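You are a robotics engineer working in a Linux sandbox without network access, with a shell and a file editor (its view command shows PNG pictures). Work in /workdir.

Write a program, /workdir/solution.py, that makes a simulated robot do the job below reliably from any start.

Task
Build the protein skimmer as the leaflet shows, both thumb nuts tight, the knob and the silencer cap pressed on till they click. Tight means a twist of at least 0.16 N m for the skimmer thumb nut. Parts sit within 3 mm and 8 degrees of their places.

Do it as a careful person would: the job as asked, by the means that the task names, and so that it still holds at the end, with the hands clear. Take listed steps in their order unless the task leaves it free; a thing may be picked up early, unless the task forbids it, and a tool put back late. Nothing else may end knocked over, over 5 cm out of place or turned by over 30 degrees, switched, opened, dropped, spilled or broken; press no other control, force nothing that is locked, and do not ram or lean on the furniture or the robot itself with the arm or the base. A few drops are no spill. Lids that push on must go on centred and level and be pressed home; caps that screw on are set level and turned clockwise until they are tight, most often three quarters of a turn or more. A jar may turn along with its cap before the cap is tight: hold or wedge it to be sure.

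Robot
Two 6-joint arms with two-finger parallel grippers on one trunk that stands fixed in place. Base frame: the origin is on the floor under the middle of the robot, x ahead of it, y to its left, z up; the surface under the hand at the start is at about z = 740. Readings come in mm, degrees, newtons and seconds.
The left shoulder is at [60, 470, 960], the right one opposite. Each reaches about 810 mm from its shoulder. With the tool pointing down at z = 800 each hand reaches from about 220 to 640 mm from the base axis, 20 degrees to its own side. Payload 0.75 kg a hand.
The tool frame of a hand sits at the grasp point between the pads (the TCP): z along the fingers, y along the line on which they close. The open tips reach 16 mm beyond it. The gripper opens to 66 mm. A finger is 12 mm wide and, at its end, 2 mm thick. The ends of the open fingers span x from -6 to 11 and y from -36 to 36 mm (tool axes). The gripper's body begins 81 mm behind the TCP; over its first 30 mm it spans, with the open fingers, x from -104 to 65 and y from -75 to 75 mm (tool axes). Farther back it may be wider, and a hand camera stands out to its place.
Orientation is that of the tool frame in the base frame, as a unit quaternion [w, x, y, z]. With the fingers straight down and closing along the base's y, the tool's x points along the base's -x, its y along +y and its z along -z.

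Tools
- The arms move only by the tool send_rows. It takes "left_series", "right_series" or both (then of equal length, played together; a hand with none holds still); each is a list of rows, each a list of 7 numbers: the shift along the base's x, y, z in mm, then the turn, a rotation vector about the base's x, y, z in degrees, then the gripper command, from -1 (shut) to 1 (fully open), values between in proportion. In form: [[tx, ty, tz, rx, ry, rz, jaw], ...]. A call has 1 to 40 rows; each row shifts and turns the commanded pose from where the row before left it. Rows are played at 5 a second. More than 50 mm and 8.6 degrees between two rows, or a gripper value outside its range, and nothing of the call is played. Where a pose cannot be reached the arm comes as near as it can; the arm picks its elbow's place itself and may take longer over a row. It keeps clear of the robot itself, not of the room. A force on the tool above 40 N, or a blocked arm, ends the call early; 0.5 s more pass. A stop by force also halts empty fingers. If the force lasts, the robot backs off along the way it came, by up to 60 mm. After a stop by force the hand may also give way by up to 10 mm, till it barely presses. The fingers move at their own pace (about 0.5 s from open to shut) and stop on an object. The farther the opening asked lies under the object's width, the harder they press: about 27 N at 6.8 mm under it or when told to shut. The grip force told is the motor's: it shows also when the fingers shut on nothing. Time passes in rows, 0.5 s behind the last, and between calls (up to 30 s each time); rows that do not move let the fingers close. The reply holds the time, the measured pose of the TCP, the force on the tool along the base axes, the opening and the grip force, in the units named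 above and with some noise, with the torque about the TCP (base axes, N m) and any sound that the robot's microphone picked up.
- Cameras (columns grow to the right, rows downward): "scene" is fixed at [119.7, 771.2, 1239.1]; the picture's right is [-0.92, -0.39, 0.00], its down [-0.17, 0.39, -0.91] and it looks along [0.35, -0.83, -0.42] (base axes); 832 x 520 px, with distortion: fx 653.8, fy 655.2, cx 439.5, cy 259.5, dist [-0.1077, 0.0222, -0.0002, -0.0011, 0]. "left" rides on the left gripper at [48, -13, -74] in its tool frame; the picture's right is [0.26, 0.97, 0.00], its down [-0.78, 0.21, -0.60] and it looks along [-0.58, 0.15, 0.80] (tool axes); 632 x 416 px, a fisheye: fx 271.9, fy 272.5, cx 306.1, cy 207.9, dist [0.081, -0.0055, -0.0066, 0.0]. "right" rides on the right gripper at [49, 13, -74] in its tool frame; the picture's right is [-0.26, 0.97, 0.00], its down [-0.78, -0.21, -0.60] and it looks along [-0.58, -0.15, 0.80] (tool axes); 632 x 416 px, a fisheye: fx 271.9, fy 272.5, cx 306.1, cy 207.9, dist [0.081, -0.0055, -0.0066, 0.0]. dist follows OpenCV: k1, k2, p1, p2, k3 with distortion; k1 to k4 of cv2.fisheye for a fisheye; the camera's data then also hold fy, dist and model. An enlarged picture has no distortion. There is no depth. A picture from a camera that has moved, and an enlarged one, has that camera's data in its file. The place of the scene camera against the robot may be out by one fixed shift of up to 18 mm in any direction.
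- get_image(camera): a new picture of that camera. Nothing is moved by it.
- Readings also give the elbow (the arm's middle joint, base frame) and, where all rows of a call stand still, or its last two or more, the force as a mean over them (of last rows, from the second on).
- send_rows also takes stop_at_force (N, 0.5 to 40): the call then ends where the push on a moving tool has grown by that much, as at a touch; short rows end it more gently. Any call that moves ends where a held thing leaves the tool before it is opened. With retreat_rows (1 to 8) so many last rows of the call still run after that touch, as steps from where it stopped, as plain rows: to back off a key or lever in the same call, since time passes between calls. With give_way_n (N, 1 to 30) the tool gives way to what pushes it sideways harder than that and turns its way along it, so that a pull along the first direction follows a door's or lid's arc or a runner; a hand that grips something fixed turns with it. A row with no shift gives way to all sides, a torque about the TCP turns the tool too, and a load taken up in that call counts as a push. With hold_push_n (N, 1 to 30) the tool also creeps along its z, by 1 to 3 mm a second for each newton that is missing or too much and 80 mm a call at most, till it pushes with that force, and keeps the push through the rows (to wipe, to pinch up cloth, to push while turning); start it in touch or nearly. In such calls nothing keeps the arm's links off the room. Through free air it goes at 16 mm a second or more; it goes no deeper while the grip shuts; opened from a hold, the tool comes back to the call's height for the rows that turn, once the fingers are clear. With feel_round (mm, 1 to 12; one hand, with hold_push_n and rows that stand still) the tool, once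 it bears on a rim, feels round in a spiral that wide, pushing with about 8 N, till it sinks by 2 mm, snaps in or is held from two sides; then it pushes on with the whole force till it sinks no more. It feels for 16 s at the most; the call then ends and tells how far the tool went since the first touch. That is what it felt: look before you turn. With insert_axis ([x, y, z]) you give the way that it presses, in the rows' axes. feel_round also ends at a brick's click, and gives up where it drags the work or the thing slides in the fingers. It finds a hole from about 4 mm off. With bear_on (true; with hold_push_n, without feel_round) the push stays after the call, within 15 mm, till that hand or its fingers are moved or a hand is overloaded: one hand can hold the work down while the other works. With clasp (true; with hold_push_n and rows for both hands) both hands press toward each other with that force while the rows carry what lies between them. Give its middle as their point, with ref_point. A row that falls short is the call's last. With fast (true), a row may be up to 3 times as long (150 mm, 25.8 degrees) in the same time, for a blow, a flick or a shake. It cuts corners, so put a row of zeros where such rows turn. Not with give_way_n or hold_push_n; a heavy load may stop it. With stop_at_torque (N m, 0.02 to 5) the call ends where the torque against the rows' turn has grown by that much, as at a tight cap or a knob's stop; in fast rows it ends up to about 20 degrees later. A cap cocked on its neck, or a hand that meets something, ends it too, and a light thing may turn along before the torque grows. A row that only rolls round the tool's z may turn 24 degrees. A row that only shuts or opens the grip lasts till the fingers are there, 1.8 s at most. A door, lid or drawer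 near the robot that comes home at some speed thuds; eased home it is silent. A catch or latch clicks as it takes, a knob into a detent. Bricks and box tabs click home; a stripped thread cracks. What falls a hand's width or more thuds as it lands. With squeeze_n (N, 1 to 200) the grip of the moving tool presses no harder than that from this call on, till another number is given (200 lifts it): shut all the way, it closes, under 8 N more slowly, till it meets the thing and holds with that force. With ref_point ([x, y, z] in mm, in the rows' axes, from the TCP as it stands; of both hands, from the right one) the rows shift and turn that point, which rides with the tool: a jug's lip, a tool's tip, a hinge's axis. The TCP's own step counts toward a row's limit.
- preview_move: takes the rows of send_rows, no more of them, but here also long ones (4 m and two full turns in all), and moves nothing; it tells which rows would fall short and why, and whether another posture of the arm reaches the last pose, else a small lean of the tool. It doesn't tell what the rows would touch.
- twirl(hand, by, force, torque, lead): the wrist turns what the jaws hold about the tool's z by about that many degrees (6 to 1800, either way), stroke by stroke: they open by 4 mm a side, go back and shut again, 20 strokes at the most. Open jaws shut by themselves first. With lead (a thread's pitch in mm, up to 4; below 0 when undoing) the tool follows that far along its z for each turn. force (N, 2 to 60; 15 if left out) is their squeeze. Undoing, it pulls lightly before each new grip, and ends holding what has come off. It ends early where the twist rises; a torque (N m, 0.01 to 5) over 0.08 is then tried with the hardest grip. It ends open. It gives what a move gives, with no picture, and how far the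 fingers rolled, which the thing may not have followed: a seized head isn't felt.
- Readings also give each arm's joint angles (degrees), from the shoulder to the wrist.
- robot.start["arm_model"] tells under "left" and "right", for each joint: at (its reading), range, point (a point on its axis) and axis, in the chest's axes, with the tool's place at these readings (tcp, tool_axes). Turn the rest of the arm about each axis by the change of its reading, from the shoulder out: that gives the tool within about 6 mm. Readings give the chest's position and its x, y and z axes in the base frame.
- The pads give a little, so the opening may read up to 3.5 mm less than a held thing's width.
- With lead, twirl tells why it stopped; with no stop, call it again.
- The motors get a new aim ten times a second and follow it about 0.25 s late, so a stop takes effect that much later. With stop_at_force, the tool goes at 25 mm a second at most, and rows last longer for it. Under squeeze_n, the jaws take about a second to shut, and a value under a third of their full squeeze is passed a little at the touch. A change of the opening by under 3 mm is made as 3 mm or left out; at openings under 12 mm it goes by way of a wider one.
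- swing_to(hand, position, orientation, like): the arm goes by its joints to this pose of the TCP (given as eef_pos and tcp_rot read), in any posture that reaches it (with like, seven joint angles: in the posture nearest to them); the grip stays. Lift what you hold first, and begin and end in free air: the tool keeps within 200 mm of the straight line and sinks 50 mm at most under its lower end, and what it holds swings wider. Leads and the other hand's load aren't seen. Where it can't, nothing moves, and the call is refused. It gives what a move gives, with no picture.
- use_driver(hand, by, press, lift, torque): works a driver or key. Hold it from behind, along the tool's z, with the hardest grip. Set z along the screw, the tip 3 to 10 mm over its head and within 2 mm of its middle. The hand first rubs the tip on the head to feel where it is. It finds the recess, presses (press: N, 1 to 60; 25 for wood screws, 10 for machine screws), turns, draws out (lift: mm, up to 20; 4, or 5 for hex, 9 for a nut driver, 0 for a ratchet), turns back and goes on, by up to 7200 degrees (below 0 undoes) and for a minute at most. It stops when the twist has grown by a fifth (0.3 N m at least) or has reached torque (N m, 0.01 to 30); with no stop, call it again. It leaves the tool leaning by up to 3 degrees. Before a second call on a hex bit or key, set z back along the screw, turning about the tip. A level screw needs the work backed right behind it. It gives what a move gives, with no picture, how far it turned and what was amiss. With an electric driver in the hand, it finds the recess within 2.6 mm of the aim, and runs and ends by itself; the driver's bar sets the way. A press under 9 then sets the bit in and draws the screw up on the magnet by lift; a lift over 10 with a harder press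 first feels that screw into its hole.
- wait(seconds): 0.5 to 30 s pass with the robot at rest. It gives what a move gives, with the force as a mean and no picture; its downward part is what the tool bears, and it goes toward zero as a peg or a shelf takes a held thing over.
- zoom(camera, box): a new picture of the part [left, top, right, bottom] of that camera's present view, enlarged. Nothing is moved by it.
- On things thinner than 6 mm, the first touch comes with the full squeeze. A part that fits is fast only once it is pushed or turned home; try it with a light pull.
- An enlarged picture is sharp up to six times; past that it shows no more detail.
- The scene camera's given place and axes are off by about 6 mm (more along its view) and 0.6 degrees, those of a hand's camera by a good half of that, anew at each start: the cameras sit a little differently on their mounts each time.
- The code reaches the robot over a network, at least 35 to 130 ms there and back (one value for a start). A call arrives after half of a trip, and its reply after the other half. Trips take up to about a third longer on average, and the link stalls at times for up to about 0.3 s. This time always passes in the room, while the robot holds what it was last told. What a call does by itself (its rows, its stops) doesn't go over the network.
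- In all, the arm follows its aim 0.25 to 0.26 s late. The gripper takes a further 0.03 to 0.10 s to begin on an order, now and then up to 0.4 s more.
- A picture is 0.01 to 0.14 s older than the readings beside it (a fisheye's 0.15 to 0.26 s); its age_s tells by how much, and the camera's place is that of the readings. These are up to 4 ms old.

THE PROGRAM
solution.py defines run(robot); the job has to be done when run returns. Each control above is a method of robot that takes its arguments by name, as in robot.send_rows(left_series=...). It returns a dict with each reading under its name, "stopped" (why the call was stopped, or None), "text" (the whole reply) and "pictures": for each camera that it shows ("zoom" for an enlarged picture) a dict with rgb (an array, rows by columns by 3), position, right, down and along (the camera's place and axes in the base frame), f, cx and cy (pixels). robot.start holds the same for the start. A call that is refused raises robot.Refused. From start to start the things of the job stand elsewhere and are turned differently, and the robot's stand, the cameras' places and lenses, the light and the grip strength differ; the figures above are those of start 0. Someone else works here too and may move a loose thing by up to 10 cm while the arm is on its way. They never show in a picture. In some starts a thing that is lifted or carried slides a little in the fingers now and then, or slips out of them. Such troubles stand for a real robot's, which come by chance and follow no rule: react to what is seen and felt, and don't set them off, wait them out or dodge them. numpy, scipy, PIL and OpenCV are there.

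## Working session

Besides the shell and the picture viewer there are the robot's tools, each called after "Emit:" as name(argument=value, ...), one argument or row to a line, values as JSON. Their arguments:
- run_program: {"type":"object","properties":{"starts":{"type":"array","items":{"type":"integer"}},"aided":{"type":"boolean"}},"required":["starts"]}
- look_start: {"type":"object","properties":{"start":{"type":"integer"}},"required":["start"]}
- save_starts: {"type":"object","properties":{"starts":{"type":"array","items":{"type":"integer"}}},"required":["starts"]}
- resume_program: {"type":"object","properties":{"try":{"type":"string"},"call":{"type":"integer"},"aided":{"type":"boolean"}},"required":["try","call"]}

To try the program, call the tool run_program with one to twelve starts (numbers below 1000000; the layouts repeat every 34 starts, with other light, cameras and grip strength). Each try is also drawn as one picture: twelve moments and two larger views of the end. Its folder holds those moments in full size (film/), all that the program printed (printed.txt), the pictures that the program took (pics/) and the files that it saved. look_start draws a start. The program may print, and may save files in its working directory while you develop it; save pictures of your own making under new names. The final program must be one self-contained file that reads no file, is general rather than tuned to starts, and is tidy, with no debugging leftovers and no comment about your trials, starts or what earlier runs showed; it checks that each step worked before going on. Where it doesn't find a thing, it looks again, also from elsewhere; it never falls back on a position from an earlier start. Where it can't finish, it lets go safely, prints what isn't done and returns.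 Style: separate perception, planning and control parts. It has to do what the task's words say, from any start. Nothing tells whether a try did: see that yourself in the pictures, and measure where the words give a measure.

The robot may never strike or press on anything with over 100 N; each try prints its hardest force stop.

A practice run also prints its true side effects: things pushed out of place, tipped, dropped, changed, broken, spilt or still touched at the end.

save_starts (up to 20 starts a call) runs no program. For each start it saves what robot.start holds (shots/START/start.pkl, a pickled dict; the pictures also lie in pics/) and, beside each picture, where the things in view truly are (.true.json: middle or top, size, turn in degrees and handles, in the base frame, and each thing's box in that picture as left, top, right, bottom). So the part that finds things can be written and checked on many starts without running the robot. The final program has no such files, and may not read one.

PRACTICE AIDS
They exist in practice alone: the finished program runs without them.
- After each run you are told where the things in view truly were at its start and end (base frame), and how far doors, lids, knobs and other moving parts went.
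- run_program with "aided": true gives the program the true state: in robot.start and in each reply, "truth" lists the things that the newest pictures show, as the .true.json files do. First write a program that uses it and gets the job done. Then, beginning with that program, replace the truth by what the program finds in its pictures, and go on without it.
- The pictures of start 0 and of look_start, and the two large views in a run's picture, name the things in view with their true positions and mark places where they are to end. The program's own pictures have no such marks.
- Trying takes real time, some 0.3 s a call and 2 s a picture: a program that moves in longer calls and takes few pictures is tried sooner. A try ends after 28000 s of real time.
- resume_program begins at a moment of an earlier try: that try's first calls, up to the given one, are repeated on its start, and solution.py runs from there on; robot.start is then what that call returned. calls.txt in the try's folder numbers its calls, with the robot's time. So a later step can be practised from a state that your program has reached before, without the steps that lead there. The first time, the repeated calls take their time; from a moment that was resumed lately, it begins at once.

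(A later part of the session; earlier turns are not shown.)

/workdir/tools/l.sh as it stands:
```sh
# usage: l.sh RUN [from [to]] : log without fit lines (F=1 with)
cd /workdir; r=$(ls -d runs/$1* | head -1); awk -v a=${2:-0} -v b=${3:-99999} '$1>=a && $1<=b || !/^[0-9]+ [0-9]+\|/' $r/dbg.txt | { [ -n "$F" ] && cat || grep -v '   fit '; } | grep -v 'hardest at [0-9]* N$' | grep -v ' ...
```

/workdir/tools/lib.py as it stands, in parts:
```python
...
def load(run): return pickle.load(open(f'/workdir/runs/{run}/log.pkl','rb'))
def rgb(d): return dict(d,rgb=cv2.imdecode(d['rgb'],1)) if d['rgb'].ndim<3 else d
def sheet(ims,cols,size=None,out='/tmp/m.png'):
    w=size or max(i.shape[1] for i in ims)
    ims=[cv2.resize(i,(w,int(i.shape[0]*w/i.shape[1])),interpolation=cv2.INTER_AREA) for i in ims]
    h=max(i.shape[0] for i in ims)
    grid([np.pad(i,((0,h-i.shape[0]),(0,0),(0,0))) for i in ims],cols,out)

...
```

View /tmp/m.png

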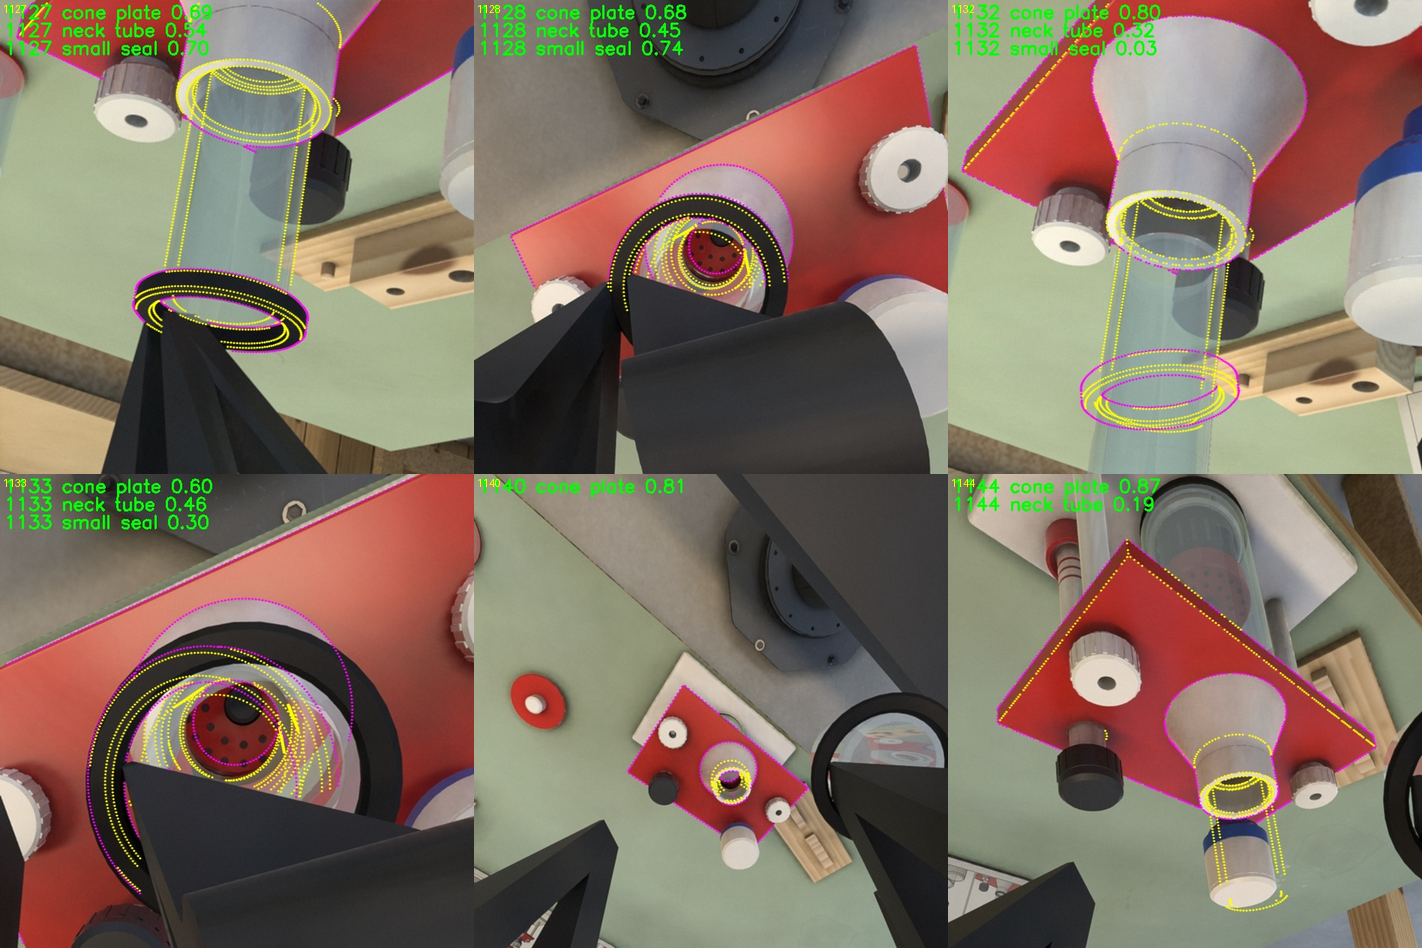

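```bash
cd /workdir && cat src/a_geom.py | sed -n 1,175p
```

```text
import contextlib
import functools
import itertools
import math
from typing import NamedTuple

import cv2
import numpy as np
from scipy.spatial import ConvexHull, cKDTree

# ======================================================================
# Geometry and kinematics
# ======================================================================

EX, _, EZ = np.eye(3)
DEG = math.pi / 180


def unit(v):
    v = np.asarray(v, float)
    return v / np.maximum(np.linalg.norm(v, axis=-1, keepdims=True), 1e-12)


def norm(v):
    return float(np.linalg.norm(v))


def rot(vector):
    """Rotation matrix of a rotation vector in radians."""
    return cv2.Rodrigues(np.asarray(vector, float).reshape(3, 1))[0]


def rotvec(matrix):
    skew = np.array([matrix[2, 1] - matrix[1, 2], matrix[0, 2] - matrix[2, 0], matrix[1, 0] - matrix[0, 1]]) / 2
    sine, cosine = norm(skew), (np.trace(matrix) - 1) / 2
    if cosine < -0.9:
        return cv2.Rodrigues(np.ascontiguousarray(matrix))[0].ravel()
    return skew if sine < 1e-9 else skew * (math.atan2(sine, cosine) / sine)


def rot_y(a):
    c, s = math.cos(a), math.sin(a)
    return np.array([[c, 0, s], [0, 1, 0], [-s, 0, c]])


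def rot_z(a):
    c, s = math.cos(a), math.sin(a)
    return np.array([[c, -s, 0], [s, c, 0], [0, 0, 1]])


def pose(position=(0, 0, 0), rotation=None):
    T = np.eye(4)
    T[:3, 3] = position
    if rotation is not None:
        T[:3, :3] = rotation
    return T


def inv(T):
    return pose(-T[:3, :3].T @ T[:3, 3], T[:3, :3].T)


def apply(T, points):
    return np.asarray(points, float) @ T[:3, :3].T + T[:3, 3]


def shifted(T, by):
    return pose(T[:3, 3] + by, T[:3, :3])


def raised(T, by):
    return shifted(T, EZ * by)


def spun(T, angle):
    """The pose turned about its own z."""
    return pose(T[:3, 3], T[:3, :3] @ rot_z(angle))


def nudged(T, twist):
    """The pose shifted by twist[:3] and turned about its own origin by twist[3:], in the outer axes."""
    return pose(T[:3, 3] + twist[:3], rot(twist[3:]) @ T[:3, :3])


def twist_between(A, B):
    return np.concatenate([B[:3, 3] - A[:3, 3], rotvec(B[:3, :3] @ A[:3, :3].T)])


def turn_onto(a, b):
    """The least rotation that takes direction a to direction b."""
    axis = np.cross(a, b)
    return rot(unit(axis) * math.atan2(norm(axis), np.dot(a, b)))


def angle_between(a, b):
    return math.atan2(norm(np.cross(a, b)), np.dot(a, b))


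def wrap(angle):
    return (angle + math.pi) % (2 * math.pi) - math.pi


def yaw_of(T):
    return math.atan2(T[1, 0], T[0, 0])


def from_quaternion(q):
    q = unit(q)
    return rot(unit(q[1:]) * 2 * math.atan2(norm(q[1:]), q[0]))


def to_quaternion(R):
    v = rotvec(R)
    return [math.cos(norm(v) / 2), *(unit(v) * math.sin(norm(v) / 2))]


def tool_axes(azimuth, lean=0.0, roll=0.0):
    """The fingers point down, leaning toward the azimuth; with no roll the hand's camera is underneath."""
    return rot_z(azimuth) @ rot_y(math.pi - lean) @ rot_z(roll)


# An arm's joints are waist, shoulder, elbow, forearm roll, wrist pitch and wrist roll; its origin is the shoulder.
UPPER_ARM, FOREARM, HAND = np.array([59.55, 0.0, 300.0]), 300.0, 199.75
JOINT_LOW, JOINT_HIGH = np.radians([-168, -99, 26, -135, 14, -164]), np.radians([168, 68, 170, 135, 118, 164])
JOINT_ENDS = np.radians([174, 69.5, 177, 172, 125, 174])


def chain(q):
    """Points on the joints' axes, the axes, and the tool's pose."""
    R1 = rot_z(q[0])
    elbow = R1 @ rot_y(q[1]) @ UPPER_ARM
    R3 = R1 @ rot_y(q[1] + q[2])
    wrist = elbow + R3[:, 2] * FOREARM
    R4 = R3 @ rot_z(q[3])
    R6 = R4 @ rot_y(q[4]) @ rot_z(q[5])
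    points = np.array([np.zeros(3), np.zeros(3), elbow, wrist, wrist, wrist])
    axes = np.array([EZ, R1[:, 1], R1[:, 1], R3[:, 2], R4[:, 1], R6[:, 2]])
    return points, axes, pose(wrist + R6[:, 2] * HAND, R6)


def forward(q):
    return chain(q)[2]


def jacobian(q):
    points, axes, T = chain(q)
    return np.vstack([np.cross(axes, T[:3, 3] - points).T, axes.T])


def inverse(T, limits=True):
    """Joint angles with the elbow up and the wrist bent downward, or None."""
    w = T[:3, 3] - T[:3, 2] * HAND
    out, span, upper = math.hypot(w[0], w[1]), norm(w), norm(UPPER_ARM)
    cosine = (span ** 2 - upper ** 2 - FOREARM ** 2) / (2 * upper * FOREARM)
    if abs(cosine) >= 1:
        return None
    bend, crank = math.acos(cosine), math.atan2(UPPER_ARM[0], UPPER_ARM[2])
    q0 = math.atan2(w[1], w[0])
    q1 = math.atan2(out, w[2]) - math.atan2(FOREARM * math.sin(bend), upper + FOREARM * cosine) - crank
    q2 = bend + crank
    W = (rot_z(q0) @ rot_y(q1 + q2)).T @ T[:3, :3]
    q = np.array([q0, q1, q2, math.atan2(W[1, 2], W[0, 2]), math.acos(min(1.0, max(-1.0, W[2, 2]))),
                  math.atan2(W[2, 1], -W[2, 0])])
    if limits and (np.any(q < JOINT_LOW) or np.any(q > JOINT_HIGH)):
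        return None
    return q


def weight_torques(q):
    """The torques of the arm's own weight at its joints, in N m."""
    points, axes, T = chain(q)
    hand = 0.8 * 100 * T[:3, 2]
    forearm = hand + 1.17 * (points[3] - points[2])
    arm = forearm + 2.09 * points[2]
    return 0.00981 * (np.cross([arm, arm, forearm, hand, hand, hand], -EZ) * axes).sum(1)
```

```bash
cd /workdir && echo "slips:"; grep -H 'held thing left' runs/0[2-4]*/printed.txt | cut -d: -f1 | sort | uniq -c | awk '{print $1,$2}' | tr '\n' ' '; echo; for f in runs/0[2-4]*/dbg.txt; do awk -v f=$(basename $(dirname $f)) '/ pick /{p=$0} /TROUBLE.*(held thing left|has left the fingers|not seen in the fingers)/{print f, p, " => ", substr($0,1,60)}' $f; done | cut -c1-170
```

```text
slips:
1 runs/027_start1/printed.txt 2 runs/028_start4/printed.txt 2 runs/028_start6/printed.txt 1 runs/028_start7/printed.txt 1 runs/028_start8/printed.txt 1 runs/031_start14/printed.txt 1 runs/031_start16/printed.txt 1 runs/034_start19/printed.txt 1 runs/035_start48/printed.txt 1 runs/035_start51/printed.txt 2 runs/036_start38/printed.txt 1 runs/036_start44/printed.txt 2 runs/036_start45/printed.txt 1 runs/036_start51/printed.txt 1 runs/037_start77/printed.txt 4 runs/037_start78/printed.txt 1 runs/037_start86/printed.txt 1 runs/038_start114/printed.txt 2 runs/043_start31/printed.txt 1 runs/047_start136/printed.txt 2 runs/048_start120/printed.txt 1 runs/048_start127/printed.txt 
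027_start0 1120 1620| pick silencer cap left lean 35 cost 2.0  =>  1132 1638| TROUBLE the silencer cap is not seen in the finge
027_start1 166 236| pick large seal left lean 0 cost 2.0  =>  214 293| TROUBLE stopped in row 4 (left hand): the held thin
027_start5 934 1268| pick air pipe left lean 10 cost 0.2  =>  946 1281| TROUBLE the air pipe is not seen in the fingers
028_start4 85 111| pick foam left lean 0 cost 0.0  =>  97 141| TROUBLE stopped in row 1 (left hand): the held thing
028_start4 107 152| pick foam left lean 0 cost 0.0  =>  114 160| TROUBLE stopped in row 1 (left hand): the held thin
028_start4 187 264| pick foam left lean 0 cost 0.0  =>  202 282| TROUBLE the foam is not seen in the fingers
028_start4 187 264| pick foam left lean 0 cost 0.0  =>  210 290| TROUBLE the foam is not seen in the fingers
028_start4 187 264| pick foam left lean 0 cost 0.0  =>  218 296| TROUBLE the foam is not seen in the fingers
028_start4 187 264| pick foam left lean 0 cost 0.0  =>  226 303| TROUBLE the foam is not seen in the fingers
028_start4 187 264| pick foam left lean 0 cost 0.0  =>  234 310| TROUBLE the foam is not seen in the fingers
028_start4 187 264| pick foam left lean 0 cost 0.0  =>  242 317| TROUBLE the foam is not seen in the fingers
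028_start4 187 264| pick foam left lean 0 cost 0.0  =>  250 324| TROUBLE the foam is not seen in the fingers
028_start6 1033 1487| pick foam right lean 20 cost 2.1  =>  1045 1503| TROUBLE stopped in row 1 (right hand): the held t
028_start6 1055 1516| pick foam right lean 20 cost 2.1  =>  1066 1530| TROUBLE stopped in row 1 (right hand): the held t
028_start7 124 176| pick base left lean 28 cost 1.5  =>  138 200| TROUBLE stopped in row 5 (left hand): the held thin
028_start8 988 1430| pick foam right lean 0 cost 0.6  =>  996 1444| TROUBLE stopped in row 1 (right hand): the held th
031_start14 345 428| pick cone plate left lean 10 cost 0.1  =>  360 446| TROUBLE stopped in row 5 (left hand): the held thin
031_start16 932 1349| pick foam right lean 20 cost 2.1  =>  941 1362| TROUBLE stopped in row 1 (right hand): the held th
031_start3 1075 1552| pick collection cup right lean 10 cost 0.2  =>  1086 1567| TROUBLE the collection cup is not seen in the fin
031_start3 1075 1552| pick collection cup right lean 10 cost 0.2  =>  1094 1576| TROUBLE the collection cup is not seen in the fin
034_start12 131 188| pick base right lean 35 cost 2.3  =>  144 212| TROUBLE the base is not seen in the fingers
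034_start12 131 188| pick base right lean 35 cost 2.3  =>  164 233| TROUBLE the base is not seen in the fingers
034_start12 131 188| pick base right lean 35 cost 2.3  =>  178 247| TROUBLE the base is not seen in the fingers
034_start12 131 188| pick base right lean 35 cost 2.3  =>  184 253| TROUBLE the base is not seen in the fingers
034_start12 131 188| pick base right lean 35 cost 2.3  =>  198 268| TROUBLE the base is not seen in the fingers
034_start12 131 188| pick base right lean 35 cost 2.3  =>  204 274| TROUBLE the base is not seen in the fingers
034_start14 681 800| pick small seal left lean 10 cost 4.4  =>  697 826| TROUBLE stopped in row 15 (left hand): the held thi
034_start19 329 376| pick large seal left lean 0 cost 3.9  =>  379 449| TROUBLE the large seal is not seen in the fingers
034_start19 454 549| pick cone plate left lean 10 cost 0.3  =>  474 573| TROUBLE stopped in row 4 (left hand): the held thin
035_start48 1055 1489| pick small seal left lean 10 cost 4.0  =>  1071 1511| TROUBLE stopped in row 3 (left hand): the held th
035_start51 291 376| pick body tube left lean 20 cost 0.7  =>  302 391| TROUBLE stopped in row 4 (left hand): the held thin
036_start38 85 114| pick foam right lean 14 cost 0.3  =>  101 151| TROUBLE stopped in row 1 (right hand): the held thi
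036_start38 85 114| pick foam right lean 14 cost 0.3  =>  103 154| TROUBLE stopped in row 2 (right hand): the held thi
036_start44 85 108| pick pump left lean 21 cost 0.9  =>  96 142| TROUBLE stopped in row 4 (left hand): the held thing
036_start45 228 329| pick cone plate left lean 7 cost 0.2  =>  239 346| TROUBLE stopped in row 5 (left hand): the held thin
036_start45 249 359| pick cone plate left lean 7 cost 0.2  =>  257 371| TROUBLE stopped in row 4 (left hand): the held thin
037_start77 989 1478| pick small seal right lean 7 cost 4.7  =>  1089 1597| TROUBLE stopped in row 2 (right hand): the held t
037_start78 1040 1547| pick small seal left lean 0 cost 4.2  =>  1091 1625| TROUBLE stopped in row 1 (right hand): the held t
037_start78 1040 1547| pick small seal left lean 0 cost 4.2  =>  1129 1688| TROUBLE stopped in row 1 (right hand): the held t
037_start78 1040 1547| pick small seal left lean 0 cost 4.2  =>  1174 1760| TROUBLE stopped in row 2 (right hand): the held t
037_start78 1040 1547| pick small seal left lean 0 cost 4.2  =>  1245 1858| TROUBLE stopped in row 3 (right hand): the held t
037_start86 166 249| pick large seal left lean 0 cost 2.0  =>  217 308| TROUBLE stopped in row 4 (left hand): the held thin
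038_start114 1090 1525| pick small seal left lean 0 cost 3.9  =>  1105 1545| TROUBLE stopped in row 3 (left hand): the held th
047_start136 282 444| pick pump left lean 7 cost 0.2  =>  290 454| TROUBLE stopped in row 4 (left hand): the held thin
048_start120 1082 1509| pick collection cup right lean 14 cost 0.3  =>  1097 1534| TROUBLE stopped in row 6 (right hand): the held t
048_start120 1107 1545| pick collection cup right lean 14 cost 0.3  =>  1117 1558| TROUBLE stopped in row 4 (right hand): the held t
048_start127 1073 1564| pick collection cup right lean 14 cost 0.3  =>  1087 1588| TROUBLE stopped in row 6 (right hand): the held t
```

```bash
cd /workdir && for f in runs/0[3-4]*/dbg.txt; do awk -v f=$(basename $(dirname $f)) '/CHECKPOINT 14/{on=1} /CHECKPOINT 15/{if(on) done=1; on=0} on&&/ pick small/{l=l" "$6"/"$8} on&&/landed/{n++} on&&/TROUBLE/{t++} on&&/straighten/{s++} on&&/PUSHED/{p++} END{if(l) print f,l,"pecks",n+0,"tr",t+0,"str",s+0,"push",p+0,done?"ok":"--"}' $f; done
```

```text
031_start11  left/20 pecks 9 tr 12 str 0 push 0 --
031_start13  left/0 pecks 1 tr 0 str 0 push 1 ok
031_start14  left/10 pecks 2 tr 11 str 0 push 0 --
031_start15  left/20 pecks 1 tr 0 str 0 push 1 ok
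031_start16  left/0 pecks 1 tr 0 str 0 push 1 ok
031_start2  left/0 pecks 12 tr 12 str 0 push 0 --
031_start3  left/0 pecks 1 tr 0 str 0 push 1 ok
031_start4  left/0 pecks 1 tr 0 str 0 push 1 ok
031_start5  left/0 pecks 1 tr 0 str 0 push 1 ok
031_start7  left/0 pecks 1 tr 0 str 0 push 1 ok
031_start9  left/20 pecks 1 tr 0 str 0 push 1 ok
033_start2  left/0 pecks 1 tr 11 str 0 push 0 --
035_start12  left/0 pecks 2 tr 0 str 0 push 3 ok
035_start34  left/20 pecks 8 tr 0 str 11 push 0 --
035_start35  left/0 pecks 0 tr 0 str 11 push 0 --
035_start36  left/0 pecks 0 tr 0 str 0 push 1 ok
035_start38  left/0 pecks 2 tr 0 str 0 push 1 ok
035_start48  left/10 left/10 pecks 1 tr 2 str 0 push 1 ok
035_start51  left/20 pecks 0 tr 0 str 0 push 1 ok
035_start53  left/0 pecks 6 tr 0 str 11 push 0 --
036_start34  left/14 right/0 pecks 0 tr 0 str 0 push 1 --
036_start35  left/0 pecks 0 tr 0 str 0 push 1 --
036_start36  left/0 pecks 0 tr 6 str 0 push 0 --
036_start42  left/0 pecks 0 tr 0 str 0 push 2 --
036_start43  right/7 pecks 0 tr 6 str 0 push 0 --
036_start44  left/7 pecks 0 tr 6 str 0 push 0 --
036_start45  left/7 pecks 0 tr 0 str 1 push 1 --
036_start48  left/7 left/7 left/7 left/7 left/7 left/7 pecks 0 tr 6 str 0 push 0 --
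036_start49  right/7 pecks 0 tr 0 str 0 push 1 --
036_start51  right/7 pecks 0 tr 6 str 0 push 0 --
036_start53  left/0 pecks 0 tr 0 str 0 push 1 --
037_start38  left/0 pecks 1 tr 0 str 0 push 1 ok
037_start48  left/7 pecks 2 tr 0 str 0 push 1 ok
037_start69  left/0 pecks 3 tr 0 str 0 push 2 ok
037_start70  left/0 pecks 1 tr 0 str 0 push 1 ok
037_start73  left/0 pecks 2 tr 0 str 0 push 1 ok
037_start76  left/0 pecks 1 tr 0 str 0 push 1 ok
037_start77  right/7 pecks 7 tr 1 str 1 push 1 ok
037_start78  left/0 pecks 7 tr 4 str 4 push 1 ok
037_start79  left/7 pecks 3 tr 11 str 1 push 0 --
037_start85  left/21 pecks 1 tr 0 str 1 push 1 ok
037_start86  left/0 pecks 1 tr 0 str 1 push 1 ok
037_start87  left/0 pecks 1 tr 0 str 0 push 1 ok
038_start104  left/0 pecks 1 tr 0 str 0 push 1 ok
038_start105  left/0 pecks 1 tr 0 str 0 push 1 ok
038_start106  left/0 pecks 3 tr 0 str 0 push 1 ok
038_start108  left/0 pecks 14 tr 0 str 0 push 1 ok
038_start109  left/0 pecks 1 tr 0 str 0 push 1 ok
038_start113  left/7 pecks 2 tr 0 str 0 push 2 ok
038_start114  left/0 left/0 pecks 1 tr 1 str 0 push 1 ok
038_start115  left/0 pecks 1 tr 0 str 0 push 1 ok
038_start116  left/0 pecks 2 tr 0 str 0 push 1 ok
038_start117  right/7 pecks 1 tr 0 str 0 push 1 ok
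038_start118  left/0 pecks 1 tr 0 str 0 push 1 ok
048_start120  left/0 pecks 1 tr 0 str 0 push 1 ok
048_start126  left/7 pecks 1 tr 0 str 0 push 1 ok
048_start127  left/0 pecks 1 tr 0 str 0 push 1 ok
048_start128  left/7 pecks 1 tr 0 str 0 push 1 ok
048_start129  right/-20 pecks 4 tr 12 str 0 push 0 --
048_start130  left/0 pecks 1 tr 0 str 0 push 1 ok
048_start131  left/0 pecks 1 tr 0 str 0 push 1 ok
```

```bash
cd /workdir && python3 -c "
import pickle
s=pickle.load(open('shots/3/start.pkl','rb'))
for j in s['arm_model']['left']['joints'] if 'joints' in s['arm_model']['left'] else s['arm_model']['left']: print(j)
" | cut -c1-200; cat src/g_arm.py
```

```text
at
range
point
axis
slides
tcp
tool_axes


# ======================================================================
# Control: one soft arm
# ======================================================================

class Trouble(Exception):
    """A step did not go as planned."""


class Stopped(Trouble):
    """The robot ended a move early."""


class Arm:
    """Moves a tool to true poses, making up for the sag and friction of the joints."""

    OPEN = 66.0
    STIFFNESS = np.array([43, 265, 227, 10.4, 37, 10.4]) * 1000
    PLAY = spreads(0.25, 0.25, 0.06, 0.1)

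    def __init__(self, robot, side, estimate):
        self.robot, self.side, self.estimate = robot, side, estimate
        self.sign = 1 if side == "left" else -1
        self.origin = np.round(np.add(robot.start["chest position"], robot.start["arm_model"][side]["point"][1]))
        self.shoulder = Frame(estimate, None, pose(self.origin + 4 * EX), spreads(3, 1.5, 0.3, 0.3))
        self.joints = Joints(estimate, self.shoulder)
        self.tool = Frame(estimate, self.joints, np.eye(4), self.PLAY)
        self.opening, self.push, self.load, self.extra_sag = self.OPEN, 0.0, 0.0, np.zeros(6)
        self.clicks, self.most_squeeze = 0, FULL_SQUEEZE
        self.take(robot.start)
        self.last_aim, self.command, self.unsettled = self.joints.read, forward(self.joints.read), False

    @property
    def T(self):
        return self.tool.T

    @property
    def angles(self):
        return self.joints.angles

    def bodies(self, q, width=OPEN, with_camera=True):
        """The solids of the hand and the links at some joint angles, with their poses; no width leaves out the fingers."""
        joints = apply(self.shoulder.T, chain(q)[0])
        hand = HAND_BODY + hand_camera(self.sign) * with_camera + ([] if width is None else fingers(width))
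        links = [(ARM_LINK, pose(a, turn_onto(EZ, unit(b - a)))) for a, b in zip(joints[1:3], joints[2:4])]
        return [(hand, self.pose_at(q)), *links]

    def take(self, reply):
        """Notes the readings of a reply."""
        self.text, self.stopped = reply["text"], reply["stopped"]
        self.clicks += any(sound in (reply.get("heard") or "") for sound in ("snap", "click"))
        self.width = reply[f"{self.side}_grip_width"]
        self.force = np.array(reply[f"{self.side}_force"])
        self.torque = np.array(reply[f"{self.side}_ft_torque"])
        q = np.radians(np.delete(reply[f"{self.side}_joint angles"], 2))
        q[[0, 3, 5]] *= -self.sign
        self.read_pose = pose(reply[f"{self.side}_eef_pos"], from_quaternion(reply[f"{self.side}_tcp_rot"]))
        self.take_pose(self.read_pose, q)

    def take_pose(self, T, q):
        """Sharpens joint angles by a read pose of the tool."""
        weights = 1 / spreads(0.07, 0.07, 0.04, 0.04)
        A = np.vstack([jacobian(q) * weights[:, None], np.eye(6) / (0.035 * DEG)])
        b = np.concatenate([twist_between(forward(q), shifted(T, -self.origin)) * weights, np.zeros(6)])
        q = q + np.linalg.lstsq(A, b, rcond=None)[0]
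        self.estimate.fade(self.tool, 0.96 * math.exp(-norm(q - self.joints.read) / 0.3), self.PLAY)
        self.joints.read = q
        self.joints.correct()

    def solve(self, T, limits=True):
        """The true joint angles for a true pose of the tool, or None."""
        return inverse(inv(self.shoulder.T) @ T @ inv(self.tool.local), limits)

    def pose_at(self, q):
        return self.shoulder.T @ forward(q) @ self.tool.local

    def azimuth(self, point):
        return math.atan2(point[1] - self.origin[1], point[0] - self.origin[0])

    def sag(self, q):
        by_load = -self.load * jacobian(q)[2] / self.STIFFNESS
        return np.radians([0, 0.17, 0.16, 1.0, 0.5, 0]) * weight_torques(q) + by_load + self.extra_sag

    def friction(self, q):
        return np.radians([0.26, 0.11 * max(weight_torques(q)[1], 4), 0.48, 0.17, 0.12, 0.18])

    def aim(self, q, coming_from):
        """What the motors must be told so that the joints come to rest at true angles."""
        return q - self.joints.offsets - self.sag(q) + self.friction(q) * np.tanh((q - coming_from) / (0.02 * DEG))

    def send(self, aims, **options):
        """Plays motor aims as rows, rounded as the robot rounds them, adding rows where aims lie too far apart."""
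        rows, jaw = [], float(np.clip(2 * self.opening / self.OPEN - 1, -1, 1))
        for aim in aims:
            target = forward(aim)
            step = twist_between(self.command, target)
            for left in range(int(max(norm(step[:3]) / 49, norm(step[3:]) / (8.5 * DEG))) + 1, 0, -1):
                row = twist_between(self.command, target) / left / spreads(1, 1, 1, 1)
                row = [*row[:3].round(1).tolist(), *row[3:].round(2).tolist()]
                self.command = nudged(self.command, row * spreads(1, 1, 1, 1))
                rows.append([*row, jaw])
        self.last_aim, self.unsettled = aims[-1], True
        for first in range(0, len(rows), 40):
            self.take(self.robot.send_rows(**{f"{self.side}_series": rows[first:first + 40]}, **options))
            if self.stopped or "out of reach" in self.text:
                why = self.stopped or f"the {self.side} arm fell short"
                self.anchor()
                raise Stopped(why)

    def anchor(self):
        """Tells the arm outright to stay where it is, so that the pose that rows count from is known."""
        self.last_aim, self.push, self.unsettled = self.aim(self.angles, self.angles), 0.0, True
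        self.command = forward(self.last_aim)
        self.take(self.robot.swing_to(hand=self.side, position=(self.command[:3, 3] + self.origin).tolist(),
                                      orientation=[float(v) for v in to_quaternion(self.command[:3, :3])]))

    def follow(self, path, push=0.0, **options):
        """Goes through true joint angles, one to a row; to push down, each joint is bent as far as that force bends it."""
        pushes = np.linspace(self.push, push, len(path) + 1)[1:]
        self.push = push
        self.send([self.aim(q, before) - force * jacobian(q)[2] / self.STIFFNESS
                   for before, q, force in zip([self.angles, *path], path, pushes)], **options)

    def swing(self, *stations):
        """Goes through joint angles by the joints, easing into the last; a heavy load goes at half the pace."""
        path, stride = [], spreads(42, 42, 7.6, 7.6) / (2 if self.load > 2 else 1)
        for a, b in zip([self.angles, *stations], stations):
            for count in range(int(np.abs(b - a).max() / (9 * DEG)) + 1, 80):
                poses = [forward(a + (b - a) * k / count) for k in range(count + 1)]
                steps = np.array([twist_between(A, B) for A, B in zip(poses, poses[1:])]) / stride
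                if np.linalg.norm(steps.reshape(-1, 3), axis=1).max() < 1:
                    break
            path += [a + (b - a) * (k + 1) / count for k in range(count)]
        before = [self.angles, *path][-2]
        self.extra_sag = 0.5 * self.extra_sag
        self.follow(path[:-1] + [before + (path[-1] - before) * share for share in (0.65, 0.93, 1)])

    def straight(self, start, end, step):
        """Joint angles along a straight line between two poses of the tool."""
        twist = twist_between(start, end)
        count = int(max(norm(twist[:3]) / step, norm(twist[3:]) / (7 * DEG))) + 1
        path = [self.solve(nudged(start, twist * (k + 1) / count), limits=False) for k in range(count)]
        if any(q is None for q in path):
            raise Trouble(f"the {self.side} arm cannot reach along its way")
        return path

    def move(self, T, step=15.0, **options):
        self.follow(self.straight(self.T, T, step), **options)

    def settle(self, T, level=0.5, height=1.0, tries=9):
        """Corrects the tool's place until the readings put it at a pose."""
        for count in range(tries):
            miss = twist_between(self.T, T)
            if max(norm(miss[:2]) / level, abs(miss[2]) / height) < 1 + 0.12 * count:
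                return
            if count == 1 and norm(miss[:3]) > 2.5:
                self.anchor()
                log('  anchored', miss / U6)  #D
            self.move(T)
            if count > 1 and min(norm(miss[:3]), norm(twist_between(self.T, T)[:3])) > 5:
                self.relax()
                raise Trouble(f"the {self.side} hand met something")
            error = np.clip(self.angles - self.solve(T, limits=False), -DEG, DEG)
            self.extra_sag = 0.95 * self.extra_sag + (0.2 + 0.25 * np.abs(error) / DEG) * error

    def grip(self, opening, **options):
        """Opens or shuts the fingers while the arm stays; a soft part that gives way may end the first calls early."""
        self.opening = opening
        for _ in range(3):
            with contextlib.suppress(Stopped):
                return self.send([self.last_aim], **options)
        return self.send([self.last_aim], **options)

    def squeeze(self, force):
        """Shuts the fingers with at most some force."""
        self.grip(0, **({} if force == self.most_squeeze else {"squeeze_n": force}))
        self.most_squeeze = force

    def relax(self):
        """Takes the strain out of the joints where they are."""
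        self.follow([self.angles] * 2)
```

```bash
cd /workdir && cat src/f_find.py; cat tools/dry.py
```

```text
# ======================================================================
# Perception: finding things anywhere on the table
# ======================================================================

class View:
    """A picture that is kept, with its camera's pose and the part of it that the fingers leave free."""

    def __init__(self, camera, picture):
        self.picture, self.back = picture, inv(camera.frame.T)
        self.fingers = (fingers(camera.arm.width), self.back @ camera.arm.T, True)
        self.free = np.pad(np.ones(picture.size[::-1] - 6, np.uint8), 3)
        self.free = self.without(apply(camera.arm.T, blade.corners) for blade in self.fingers[0][::3])

    def without(self, bodies):
        """The free pixels that none of some bodies covers; each is given by points of the room."""
        free = self.free.copy()
        for points in bodies:
            seen = apply(self.back, points)
            if seen[:, 2].min() > 5:
                hull = cv2.convexHull(self.picture.project(seen).astype(np.int32))
                cv2.polylines(cv2.fillConvexPoly(free, hull, 0), [hull], True, 0, 7)
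        return free

    def evidence(self):
        """For each material, how much each pixel looks like a thing made of it; glass shows as thin bluish lines."""
        image = self.picture.level(1.0)
        like = likeness(image)
        evidence = (like + 1 - like[..., TABLE, None]) / 2
        blueness = np.log(image + 0.03) @ np.array([-0.5, -0.5, 1], np.float32)
        lines = cv2.morphologyEx(blueness, cv2.MORPH_TOPHAT, np.ones((21, 21)))
        evidence[..., GLASS] = ramp(lines, 0.015, 0.07) * ramp(image.min(-1), 0.25, 0.4)
        evidence[..., TABLE] = like[..., TABLE]
        return (255 * evidence).astype(np.uint8)


class Chart:
    """Views laid over one another as a map from above."""

    CELL = 1.5
    CORNER, CELLS = np.array([150.0, -720.0]), (480, 960)

    def __init__(self, world, views):
        self.world, self.views = world, views

    def layer(self, material, height, known=()):
        """The mean evidence for a material at a height over the table, leaving out what known things cover."""
        plane = np.array([[self.CELL, 0, self.CORNER[0]], [0, self.CELL, self.CORNER[1]], [0, 0, TABLE_Z + height], [0, 0, 1]])
        total, count = np.zeros((2, *self.CELLS[::-1]), np.float32)
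        bodies = [apply(thing.T, solid.surface(10.0)) for thing in known for solid in thing.solids]
        for view in self.views:
            f, (cx, cy) = view.picture.f, view.picture.centre
            onto = np.array([[f, 0, cx], [0, f, cy], [0, 0, 1]]) @ view.back[:3] @ plane
            free = view.without(bodies).astype(np.float32)
            for sums, image in ((total, view.evidence[..., material] * free / 255), (count, free)):
                sums += cv2.warpPerspective(image, onto, self.CELLS, flags=cv2.INTER_LINEAR | cv2.WARP_INVERSE_MAP)
        return total / np.maximum(count, 1)

    def table(self):
        """As much of the table top as has been seen."""
        green = cv2.erode((self.layer(TABLE, 0) > 0.7).astype(np.uint8), np.ones((5, 5)))
        largest = max(cv2.findContours(green, cv2.RETR_EXTERNAL, cv2.CHAIN_APPROX_SIMPLE)[0], key=cv2.contourArea)
        return table_top(cv2.approxPolyDP(cv2.convexHull(largest), 3, True)[:, 0] * self.CELL + self.CORNER)

    def guesses(self, thing, most=4):
        """Poses, clear of all that is located, at which the chart looks most like a thing seen from above."""
        body = thing.solids[0]
        height = body.a[body.a[:, 0] > 0.9 * body.radius, 1].max() if thing.round else body.high[2]
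        known = [other for other in self.world.located() if other.kind not in RIDERS or body.material in (WOOD, GLASS)]
        layer = self.layer(body.material, height, known)
        on_table = ramp(cv2.blur(self.layer(TABLE, 0), (31, 31)), 0.2, 0.6) if body.material == GLASS else 1
        half = int(np.linalg.norm(thing.corners[:, :2], axis=1).max() / self.CELL) + 8
        cells = lattice([height], *[np.arange(-half, half + 1) * self.CELL] * 2)[:, ::-1]
        peaks = []
        for yaw in [0] if thing.round else np.radians(np.arange(0, 360, 6)):
            gap = body.distance(cells @ rot_z(yaw) - EZ).reshape(2 * half + 1, -1)
            inside, around = gap < 0, (gap > 1.5) & (gap < 9)
            match = cv2.filter2D(layer, -1, inside / inside.sum() - around / around.sum()) * on_table
            for _ in range(most):
                _, value, _, cell = cv2.minMaxLoc(match)
                peaks.append((value, pose([*np.multiply(cell, self.CELL) + self.CORNER, TABLE_Z], rot_z(yaw))))
                cv2.circle(match, cell, 20, -1, -1)
        guesses = []
        for value, T in sorted(peaks, key=lambda peak: -peak[0]):
            if value > 0.15 and all(norm(twist_between(T, other) / spreads(30, 30, 60, 60)) > 1 for _, other in guesses):
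                guesses.append((value, T))
        return guesses[:most]

    def test(self, solids, T, spread):
        """Fits a shape in the views that show it best; gives how well it suits them, and its mean pose."""
        shown = []
        for view in self.views:
            pixels = view.picture.project(apply(view.back @ T, surface(solids, 12.0)))
            free = view.free[tuple(pixels[view.picture.contains(pixels)].astype(int).T[::-1])]
            shown.append(free.sum() / len(pixels) + 0.01 * view.picture.f / norm((view.back @ T)[:3, 3]))
        qualities, twists = [], []
        for k in np.argsort(shown)[::-1][:3]:
            if shown[k] > max(0.5, max(shown) - 0.25):
                view = self.views[k]
                axes = both_parts(view.back[:3, :3])
                others = [(thing.solids, view.back @ thing.T, True) for thing in self.world.located()
                          if norm((thing.T - T)[:2, 3]) < 200]
                fit = Fit(view.picture, solids, view.back @ T, axes * spread ** 2 @ axes.T,
                          [(self.world.table, view.back, True), view.fingers, *others]).run()
                qualities.append(fit.quality * (fit.count > 20) + 1e-6)
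                twists.append(twist_between(T, inv(view.back) @ fit.T))
        if not qualities:
            return 0.0, T
        return np.mean(qualities), nudged(T, np.average(twists, 0, np.square(qualities)) * (spread > spreads(0, 1, 1, 0)))

    def rests(self, thing, T):
        """Poses, with their spreads, in which a thing may rest at a place: on the table, or on what stands there."""
        if self.world.inland(T[None, :3, 3])[0] > -15:
            yield T, thing.standing_spread(3)
        if thing.round and not thing.glassy and self.world.thing_under(T[:3, 3], thing.radius - 3):
            for height in (8, 16):
                yield raised(T, height), spreads(3, 2.5, 50 / thing.height, 0)

    def find(self, thing):
        """Locates a thing that stands on the table or on another thing, if the views show it."""
        riders = {self.world.things[name]: at for name, at in RIDERS.get(thing.kind, {}).items()}
        solids = thing.solids + [Lathe(solid.material, solid.a + [0, at[2]], at) for rider, at in riders.items()
                                 for solid in rider.solids]
        best, estimate = 0.47 if thing.glassy else 0.62, self.world.estimate
        found = None
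        for match, place in self.guesses(thing):
            for T, spread in self.rests(thing, place):
                quality, T = self.test(solids, T, np.maximum(spread, spreads(2.5, 1, 0.2, 0)))
                log('  guess', thing.name, '%.2f/%.2f' % (quality, match), T[:3, 3], '%.0f' % (yaw_of(T) / DEG))  #D
                if quality + 0.3 * match > best:
                    best, found = quality + 0.3 * match, (T, spread)
        if found:
            estimate.put(thing.frame, None, *found)
            thing.located = True
            for rider, at in riders.items():
                estimate.put(rider.frame, thing.frame, pose(at), spreads(1.5, 0.2, 0.5, 0))
                rider.located = True
"""dry run of the whole Job with ideal arms and eyes: dry.py [m|sN] K..  (m = mirrored, sN = shuffled with seed N)"""
from lib import *
import lib, io, contextlib
G=vars(lib)
def surveyed(k):
    for d in sorted(glob.glob('/workdir/runs/*_start*'))[::-1]:
        if int(d.split('start')[1])%34==k and os.path.exists(d+'/dbg.txt'):
            for l in open(d+'/dbg.txt'):
                if 'CHECKPOINT surveyed' in l and os.path.exists(d+'/ck_%s.pkl'%l.split()[0]): return d.split('/')[-1],int(l.split()[0])
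class Fake:
    start=None; n=0
    class Refused(Exception): pass
def follow(a,path,push=0.0,**k):
    for q in path:
        if np.any(np.abs(q)>JOINT_ENDS+1e-6): OUT.append('!END')
    a.push=push
    if len(path): a.joints.read=path[-1]-a.joints.offsets; a.joints.correct()
    if push>=25: a.clicks+=1
    a.torque=np.array([0,0,0.3*(push==3)])
    if 'stop_at_torque' in k: raise Stopped('torque')
def grip(a,o): a.opening=a.width=o
def close_on(h,a,t): a.opening=0; a.width=GRIPS[t.kind].width
def sink(h,a,T,least,most,near=0.7): a.move(T,10,push=least); a.push=0
Hands.sink=sink; Arm.follow=follow; Arm.grip=grip; Hands.close_on=close_on; Arm.anchor=lambda a:None
World.look=lambda w,c,*t,**k:list(t)
def recover(J,*a):
    if sum(o.startswith('TROUBLE') for o in OUT)>2: raise RuntimeError('recover')
Job.recover=recover
OUT=[]
def log(*a):
    a=[str(x) for x in a]
    if a[0]=='pick': OUT.append('%s:%s%s/%s'%(a[1].replace('silencer ','')[:4],a[2][0].upper(),a[3].split()[1],a[3].split()[3]))
    elif a[0]=='push' and a[3]!='lean 0' and a[3]!='lean -0': OUT.append('(%s)'%a[3][5:])
    elif a[0] in('TROUBLE','place','  in fit:'): OUT.append(' '.join(a[:3]))
G['log']=log; G['checkpoint']=lambda *a:None
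screw0=Hands.screw
def screw(h,step): h.world.things[step.part].frame.local=pose(step.seat); screw0(h,step)
Hands.screw=screw
watch0=Hands.watch
def watch(h,*a):
    c=watch0(h,*a)
    if len(c)<2: OUT.append('!V')
    return c
Hands.watch=watch
def world(k,mode):
    r=Fake(); w=restore(r,*surveyed(k)); S=w.things; rng=np.random.default_rng([k,int(mode[1:] or 0)])
    for a in w.arms: a.joints.correct()
    free=[t for t in S.values() if t.frame.parent is None]
    if mode[0]=='m' or mode[0]=='s' and rng.uniform()<.5:
        for t in free: t.frame.local=pose(t.T[:3,3]*[1,-1,1],rot_z(-yaw_of(t.T)+math.pi*(t.kind in('base','cone plate'))))
    if mode[0]=='s':
        for names in(('first nut','second nut','knob','foam','neck tube'),('pump','silencer','silencer cap'),('bubble plate','body tube','collection cup','cup lid')):
            for n,T in zip(names,rng.permutation([S[n].T for n in names])): S[n].frame.local=T
    return w
def go(k,mode):
    OUT.clear(); w=world(k,mode); J=Job(w); t0=time.time(); ok='ok'
    try:
        with contextlib.redirect_stdout(io.StringIO()):
            J.make_room(); J.build(LEAFLET); J.scout.inspect(); J.park()
    except (RuntimeError,Trouble) as e: ok='FAIL %s'%e
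    print(k,mode,ok,'%.0fs'%(time.time()-t0),' '.join(o for o in OUT if os.environ.get('V') or ':' not in o or float(o.split('/')[-1])>8 or sum(p[:4]==o[:4] for p in OUT)>1),flush=True)
if __name__=='__main__':
    mode='p'
    for k in sys.argv[1:]:
        if k.isdigit(): go(int(k),mode)
        else: mode=k
```

```bash
cd /workdir && python3 -c "
import pickle
s=pickle.load(open('shots/3/start.pkl','rb'))
print(s['arm_model']['left']['range'], s['arm_model']['left']['at'])
"; grep -h 'joints allow' runs/04*/log.pkl -a -o | wc -l; sh tools/l.sh 048_start119 330 390 | head -40; sh tools/l.sh 048_start127 1073 1130
```

```text
[[-175.0, 175.0], [-104.0, 70.0], [0.0, 0.0], [2.0, 178.0], [-175.0, 175.0], [-105.0, 126.0], [-175.0, 175.0]] [54.26, 27.86, 0.0, 61.3, 0.0, 92.11, 54.05]
17646
334 535| TROUBLE no hand could get at the pump
344 567| TROUBLE no hand could get at the pump
354 598| TROUBLE no hand could get at the pump
364 629| TROUBLE no hand could get at the pump
374 659| TROUBLE no hand could get at the pump
384 690| TROUBLE no hand could get at the pump
384 690| GAVE UP Giving up: the pump could not be put in its place
390 722| GAVE UP Not done: pump, bubble plate, body tube, cone plate, first nut, second nut, air pipe, outlet pipe, silencer, knob, foam, silencer cap
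1073 1564| PUSHED small seal [ 0.37 0.45 -0.1 ] tilt 0.1 True to 0.1
1073 1564| CHECKPOINT 15 collection cup
1073 1564| pick collection cup right lean 14 cost 0.3
1080 1577| at [ 0.67 0.16 0.98 0.16 0.15 -0.14]
1081 1578| width 56.2
1086 1587| TEXT send_rows heard: thud / stopped in row 6 (right hand): the held thing left the tool; the commanded pose is now the measured one
1087 1588| TROUBLE stopped in row 6 (right hand): the held thing left the tool; the commanded pose is now the measured one
1097 1599| guess collection cup 0.25/0.29 [705.7 -60.78 740. ] 0
1097 1599| guess collection cup 0.24/0.28 [ 493.95 -275.13 740. ] 0
1097 1599| guess collection cup 0.28/0.20 [707.66 -15.61 740. ] 0
1097 1599| guess collection cup 0.27/0.17 [ 721.45 -100.72 740. ] 0
1100 1604| guess collection cup 0.21/0.35 [ 494.18 -272.71 740. ] 0
1100 1604| guess collection cup 0.25/0.29 [705.7 -60.78 740. ] 0
1100 1604| guess collection cup 0.28/0.20 [707.66 -15.61 740. ] 0
1100 1604| guess collection cup 0.27/0.17 [ 721.45 -100.72 740. ] 0
1103 1612| guess collection cup 0.21/0.33 [ 495.06 -271.62 740. ] 0
1103 1612| guess collection cup 0.25/0.29 [705.7 -60.78 740. ] 0
1103 1612| guess collection cup 0.28/0.20 [707.66 -15.61 740. ] 0
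1103 1612| guess collection cup 0.27/0.17 [ 721.45 -100.72 740. ] 0
```

```bash
cd /workdir && ls runs/048_start127/fits | awk -F'[_.]' '$1>=1075 && $1<=1140' | tr '\n' ' '; ls runs/048_start127/pics | sed -n '1,3p'; ls runs/048_start127/pics | wc -l; cat tools/lib.py | head -70; cat tools/rp.py
```

```text
1076.jpg 1084.jpg 1094.jpg 000_left.json
000_left.png
000_right.json
1380
import sys,glob,os
sys.path.insert(0,'/workdir/tools')
for _f in sorted(glob.glob('/workdir/src/*.py'))+['/workdir/exp/common.py']:
    exec(compile(open(_f).read(),_f,'exec'))
from plot import panel,grid
def load(run): return pickle.load(open(f'/workdir/runs/{run}/log.pkl','rb'))
def rgb(d): return dict(d,rgb=cv2.imdecode(d['rgb'],1)) if d['rgb'].ndim<3 else d
def sheet(ims,cols,size=None,out='/tmp/m.png'):
    w=size or max(i.shape[1] for i in ims)
    ims=[cv2.resize(i,(w,int(i.shape[0]*w/i.shape[1])),interpolation=cv2.INTER_AREA) for i in ims]
    h=max(i.shape[0] for i in ims)
    grid([np.pad(i,((0,h-i.shape[0]),(0,0),(0,0))) for i in ims],cols,out)

class Replay:
    Refused=RuntimeError
    def __init__(s,run): s.L=load(run); s.start=s.L[0]['rep']; s.k=0
    def __getattr__(s,name):
        def f(**kw):
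            s.k+=1; e=s.L[s.k]; assert e['call']==name,(s.k,name,e['call']); return dict(e['rep'],pictures={c:rgb(p) for c,p in e['rep']['pictures'].items()})
        return f
def views(run,name,lo=0,hi=1e9):
    L={e['n']:e for e in load(run)}; V=[]
    for v in pickle.load(open(f'/workdir/runs/{run}/fits.pkl','rb')):
        if v['name']==name and lo<=v['n']<=hi:
            v['pic']=Picture(rgb(L[v['n']]['rep']['pictures']['zoom']),v['table']); v['others']=[(SHAPES[s] if isinstance(s,str) else [Block(m,c) for m,c in s],T,True) for s,T in v['others']]; V.append(v)
    return V
"""replay from a checkpoint offline: from rp import *; w,J=resume(run,n)"""
from lib import *
def resume(run,n):
    r=Replay(run); r.k=n; r.n=n; rep=[e for e in r.L[:n+1] if e['call']!='zoom'][-1]['rep']; r.start=rep
    DBG['f']=sys.stdout; w=restore(r,run,n); return w,Job(w)
```

```bash
cd /workdir && cat > /tmp/a.py <<'E'
import sys; sys.path.insert(0,'/workdir/tools')
from lib import *
L=load('048_start127')
ims=[rgb(e['rep']['pictures']['zoom'])['rgb'][...,::-1] for e in L if e['call']=='zoom' and e['n'] in (1084,1097,1100,1103)]
sheet(ims,2,632)
for e in L[1082:1088]:
    print(e['n'],e['call'],e['rep'].get('right_eef_pos'),e['rep'].get('right_grip_width'), len(e['kw'].get('right_series',[])))
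E
python3 /tmp/a.py
```

```text
1082 send_rows [408.9, -168.1, 832.0] 56.2 4
1083 wait [409.1, -168.0, 832.4] 56.2 0
1084 zoom None None 0
1085 send_rows [410.2, -167.4, 833.5] 56.2 0
1086 send_rows [410.8, -165.3, 980.5] 0.0 15
1087 swing_to [409.8, -165.6, 980.2] 0.0 0
```

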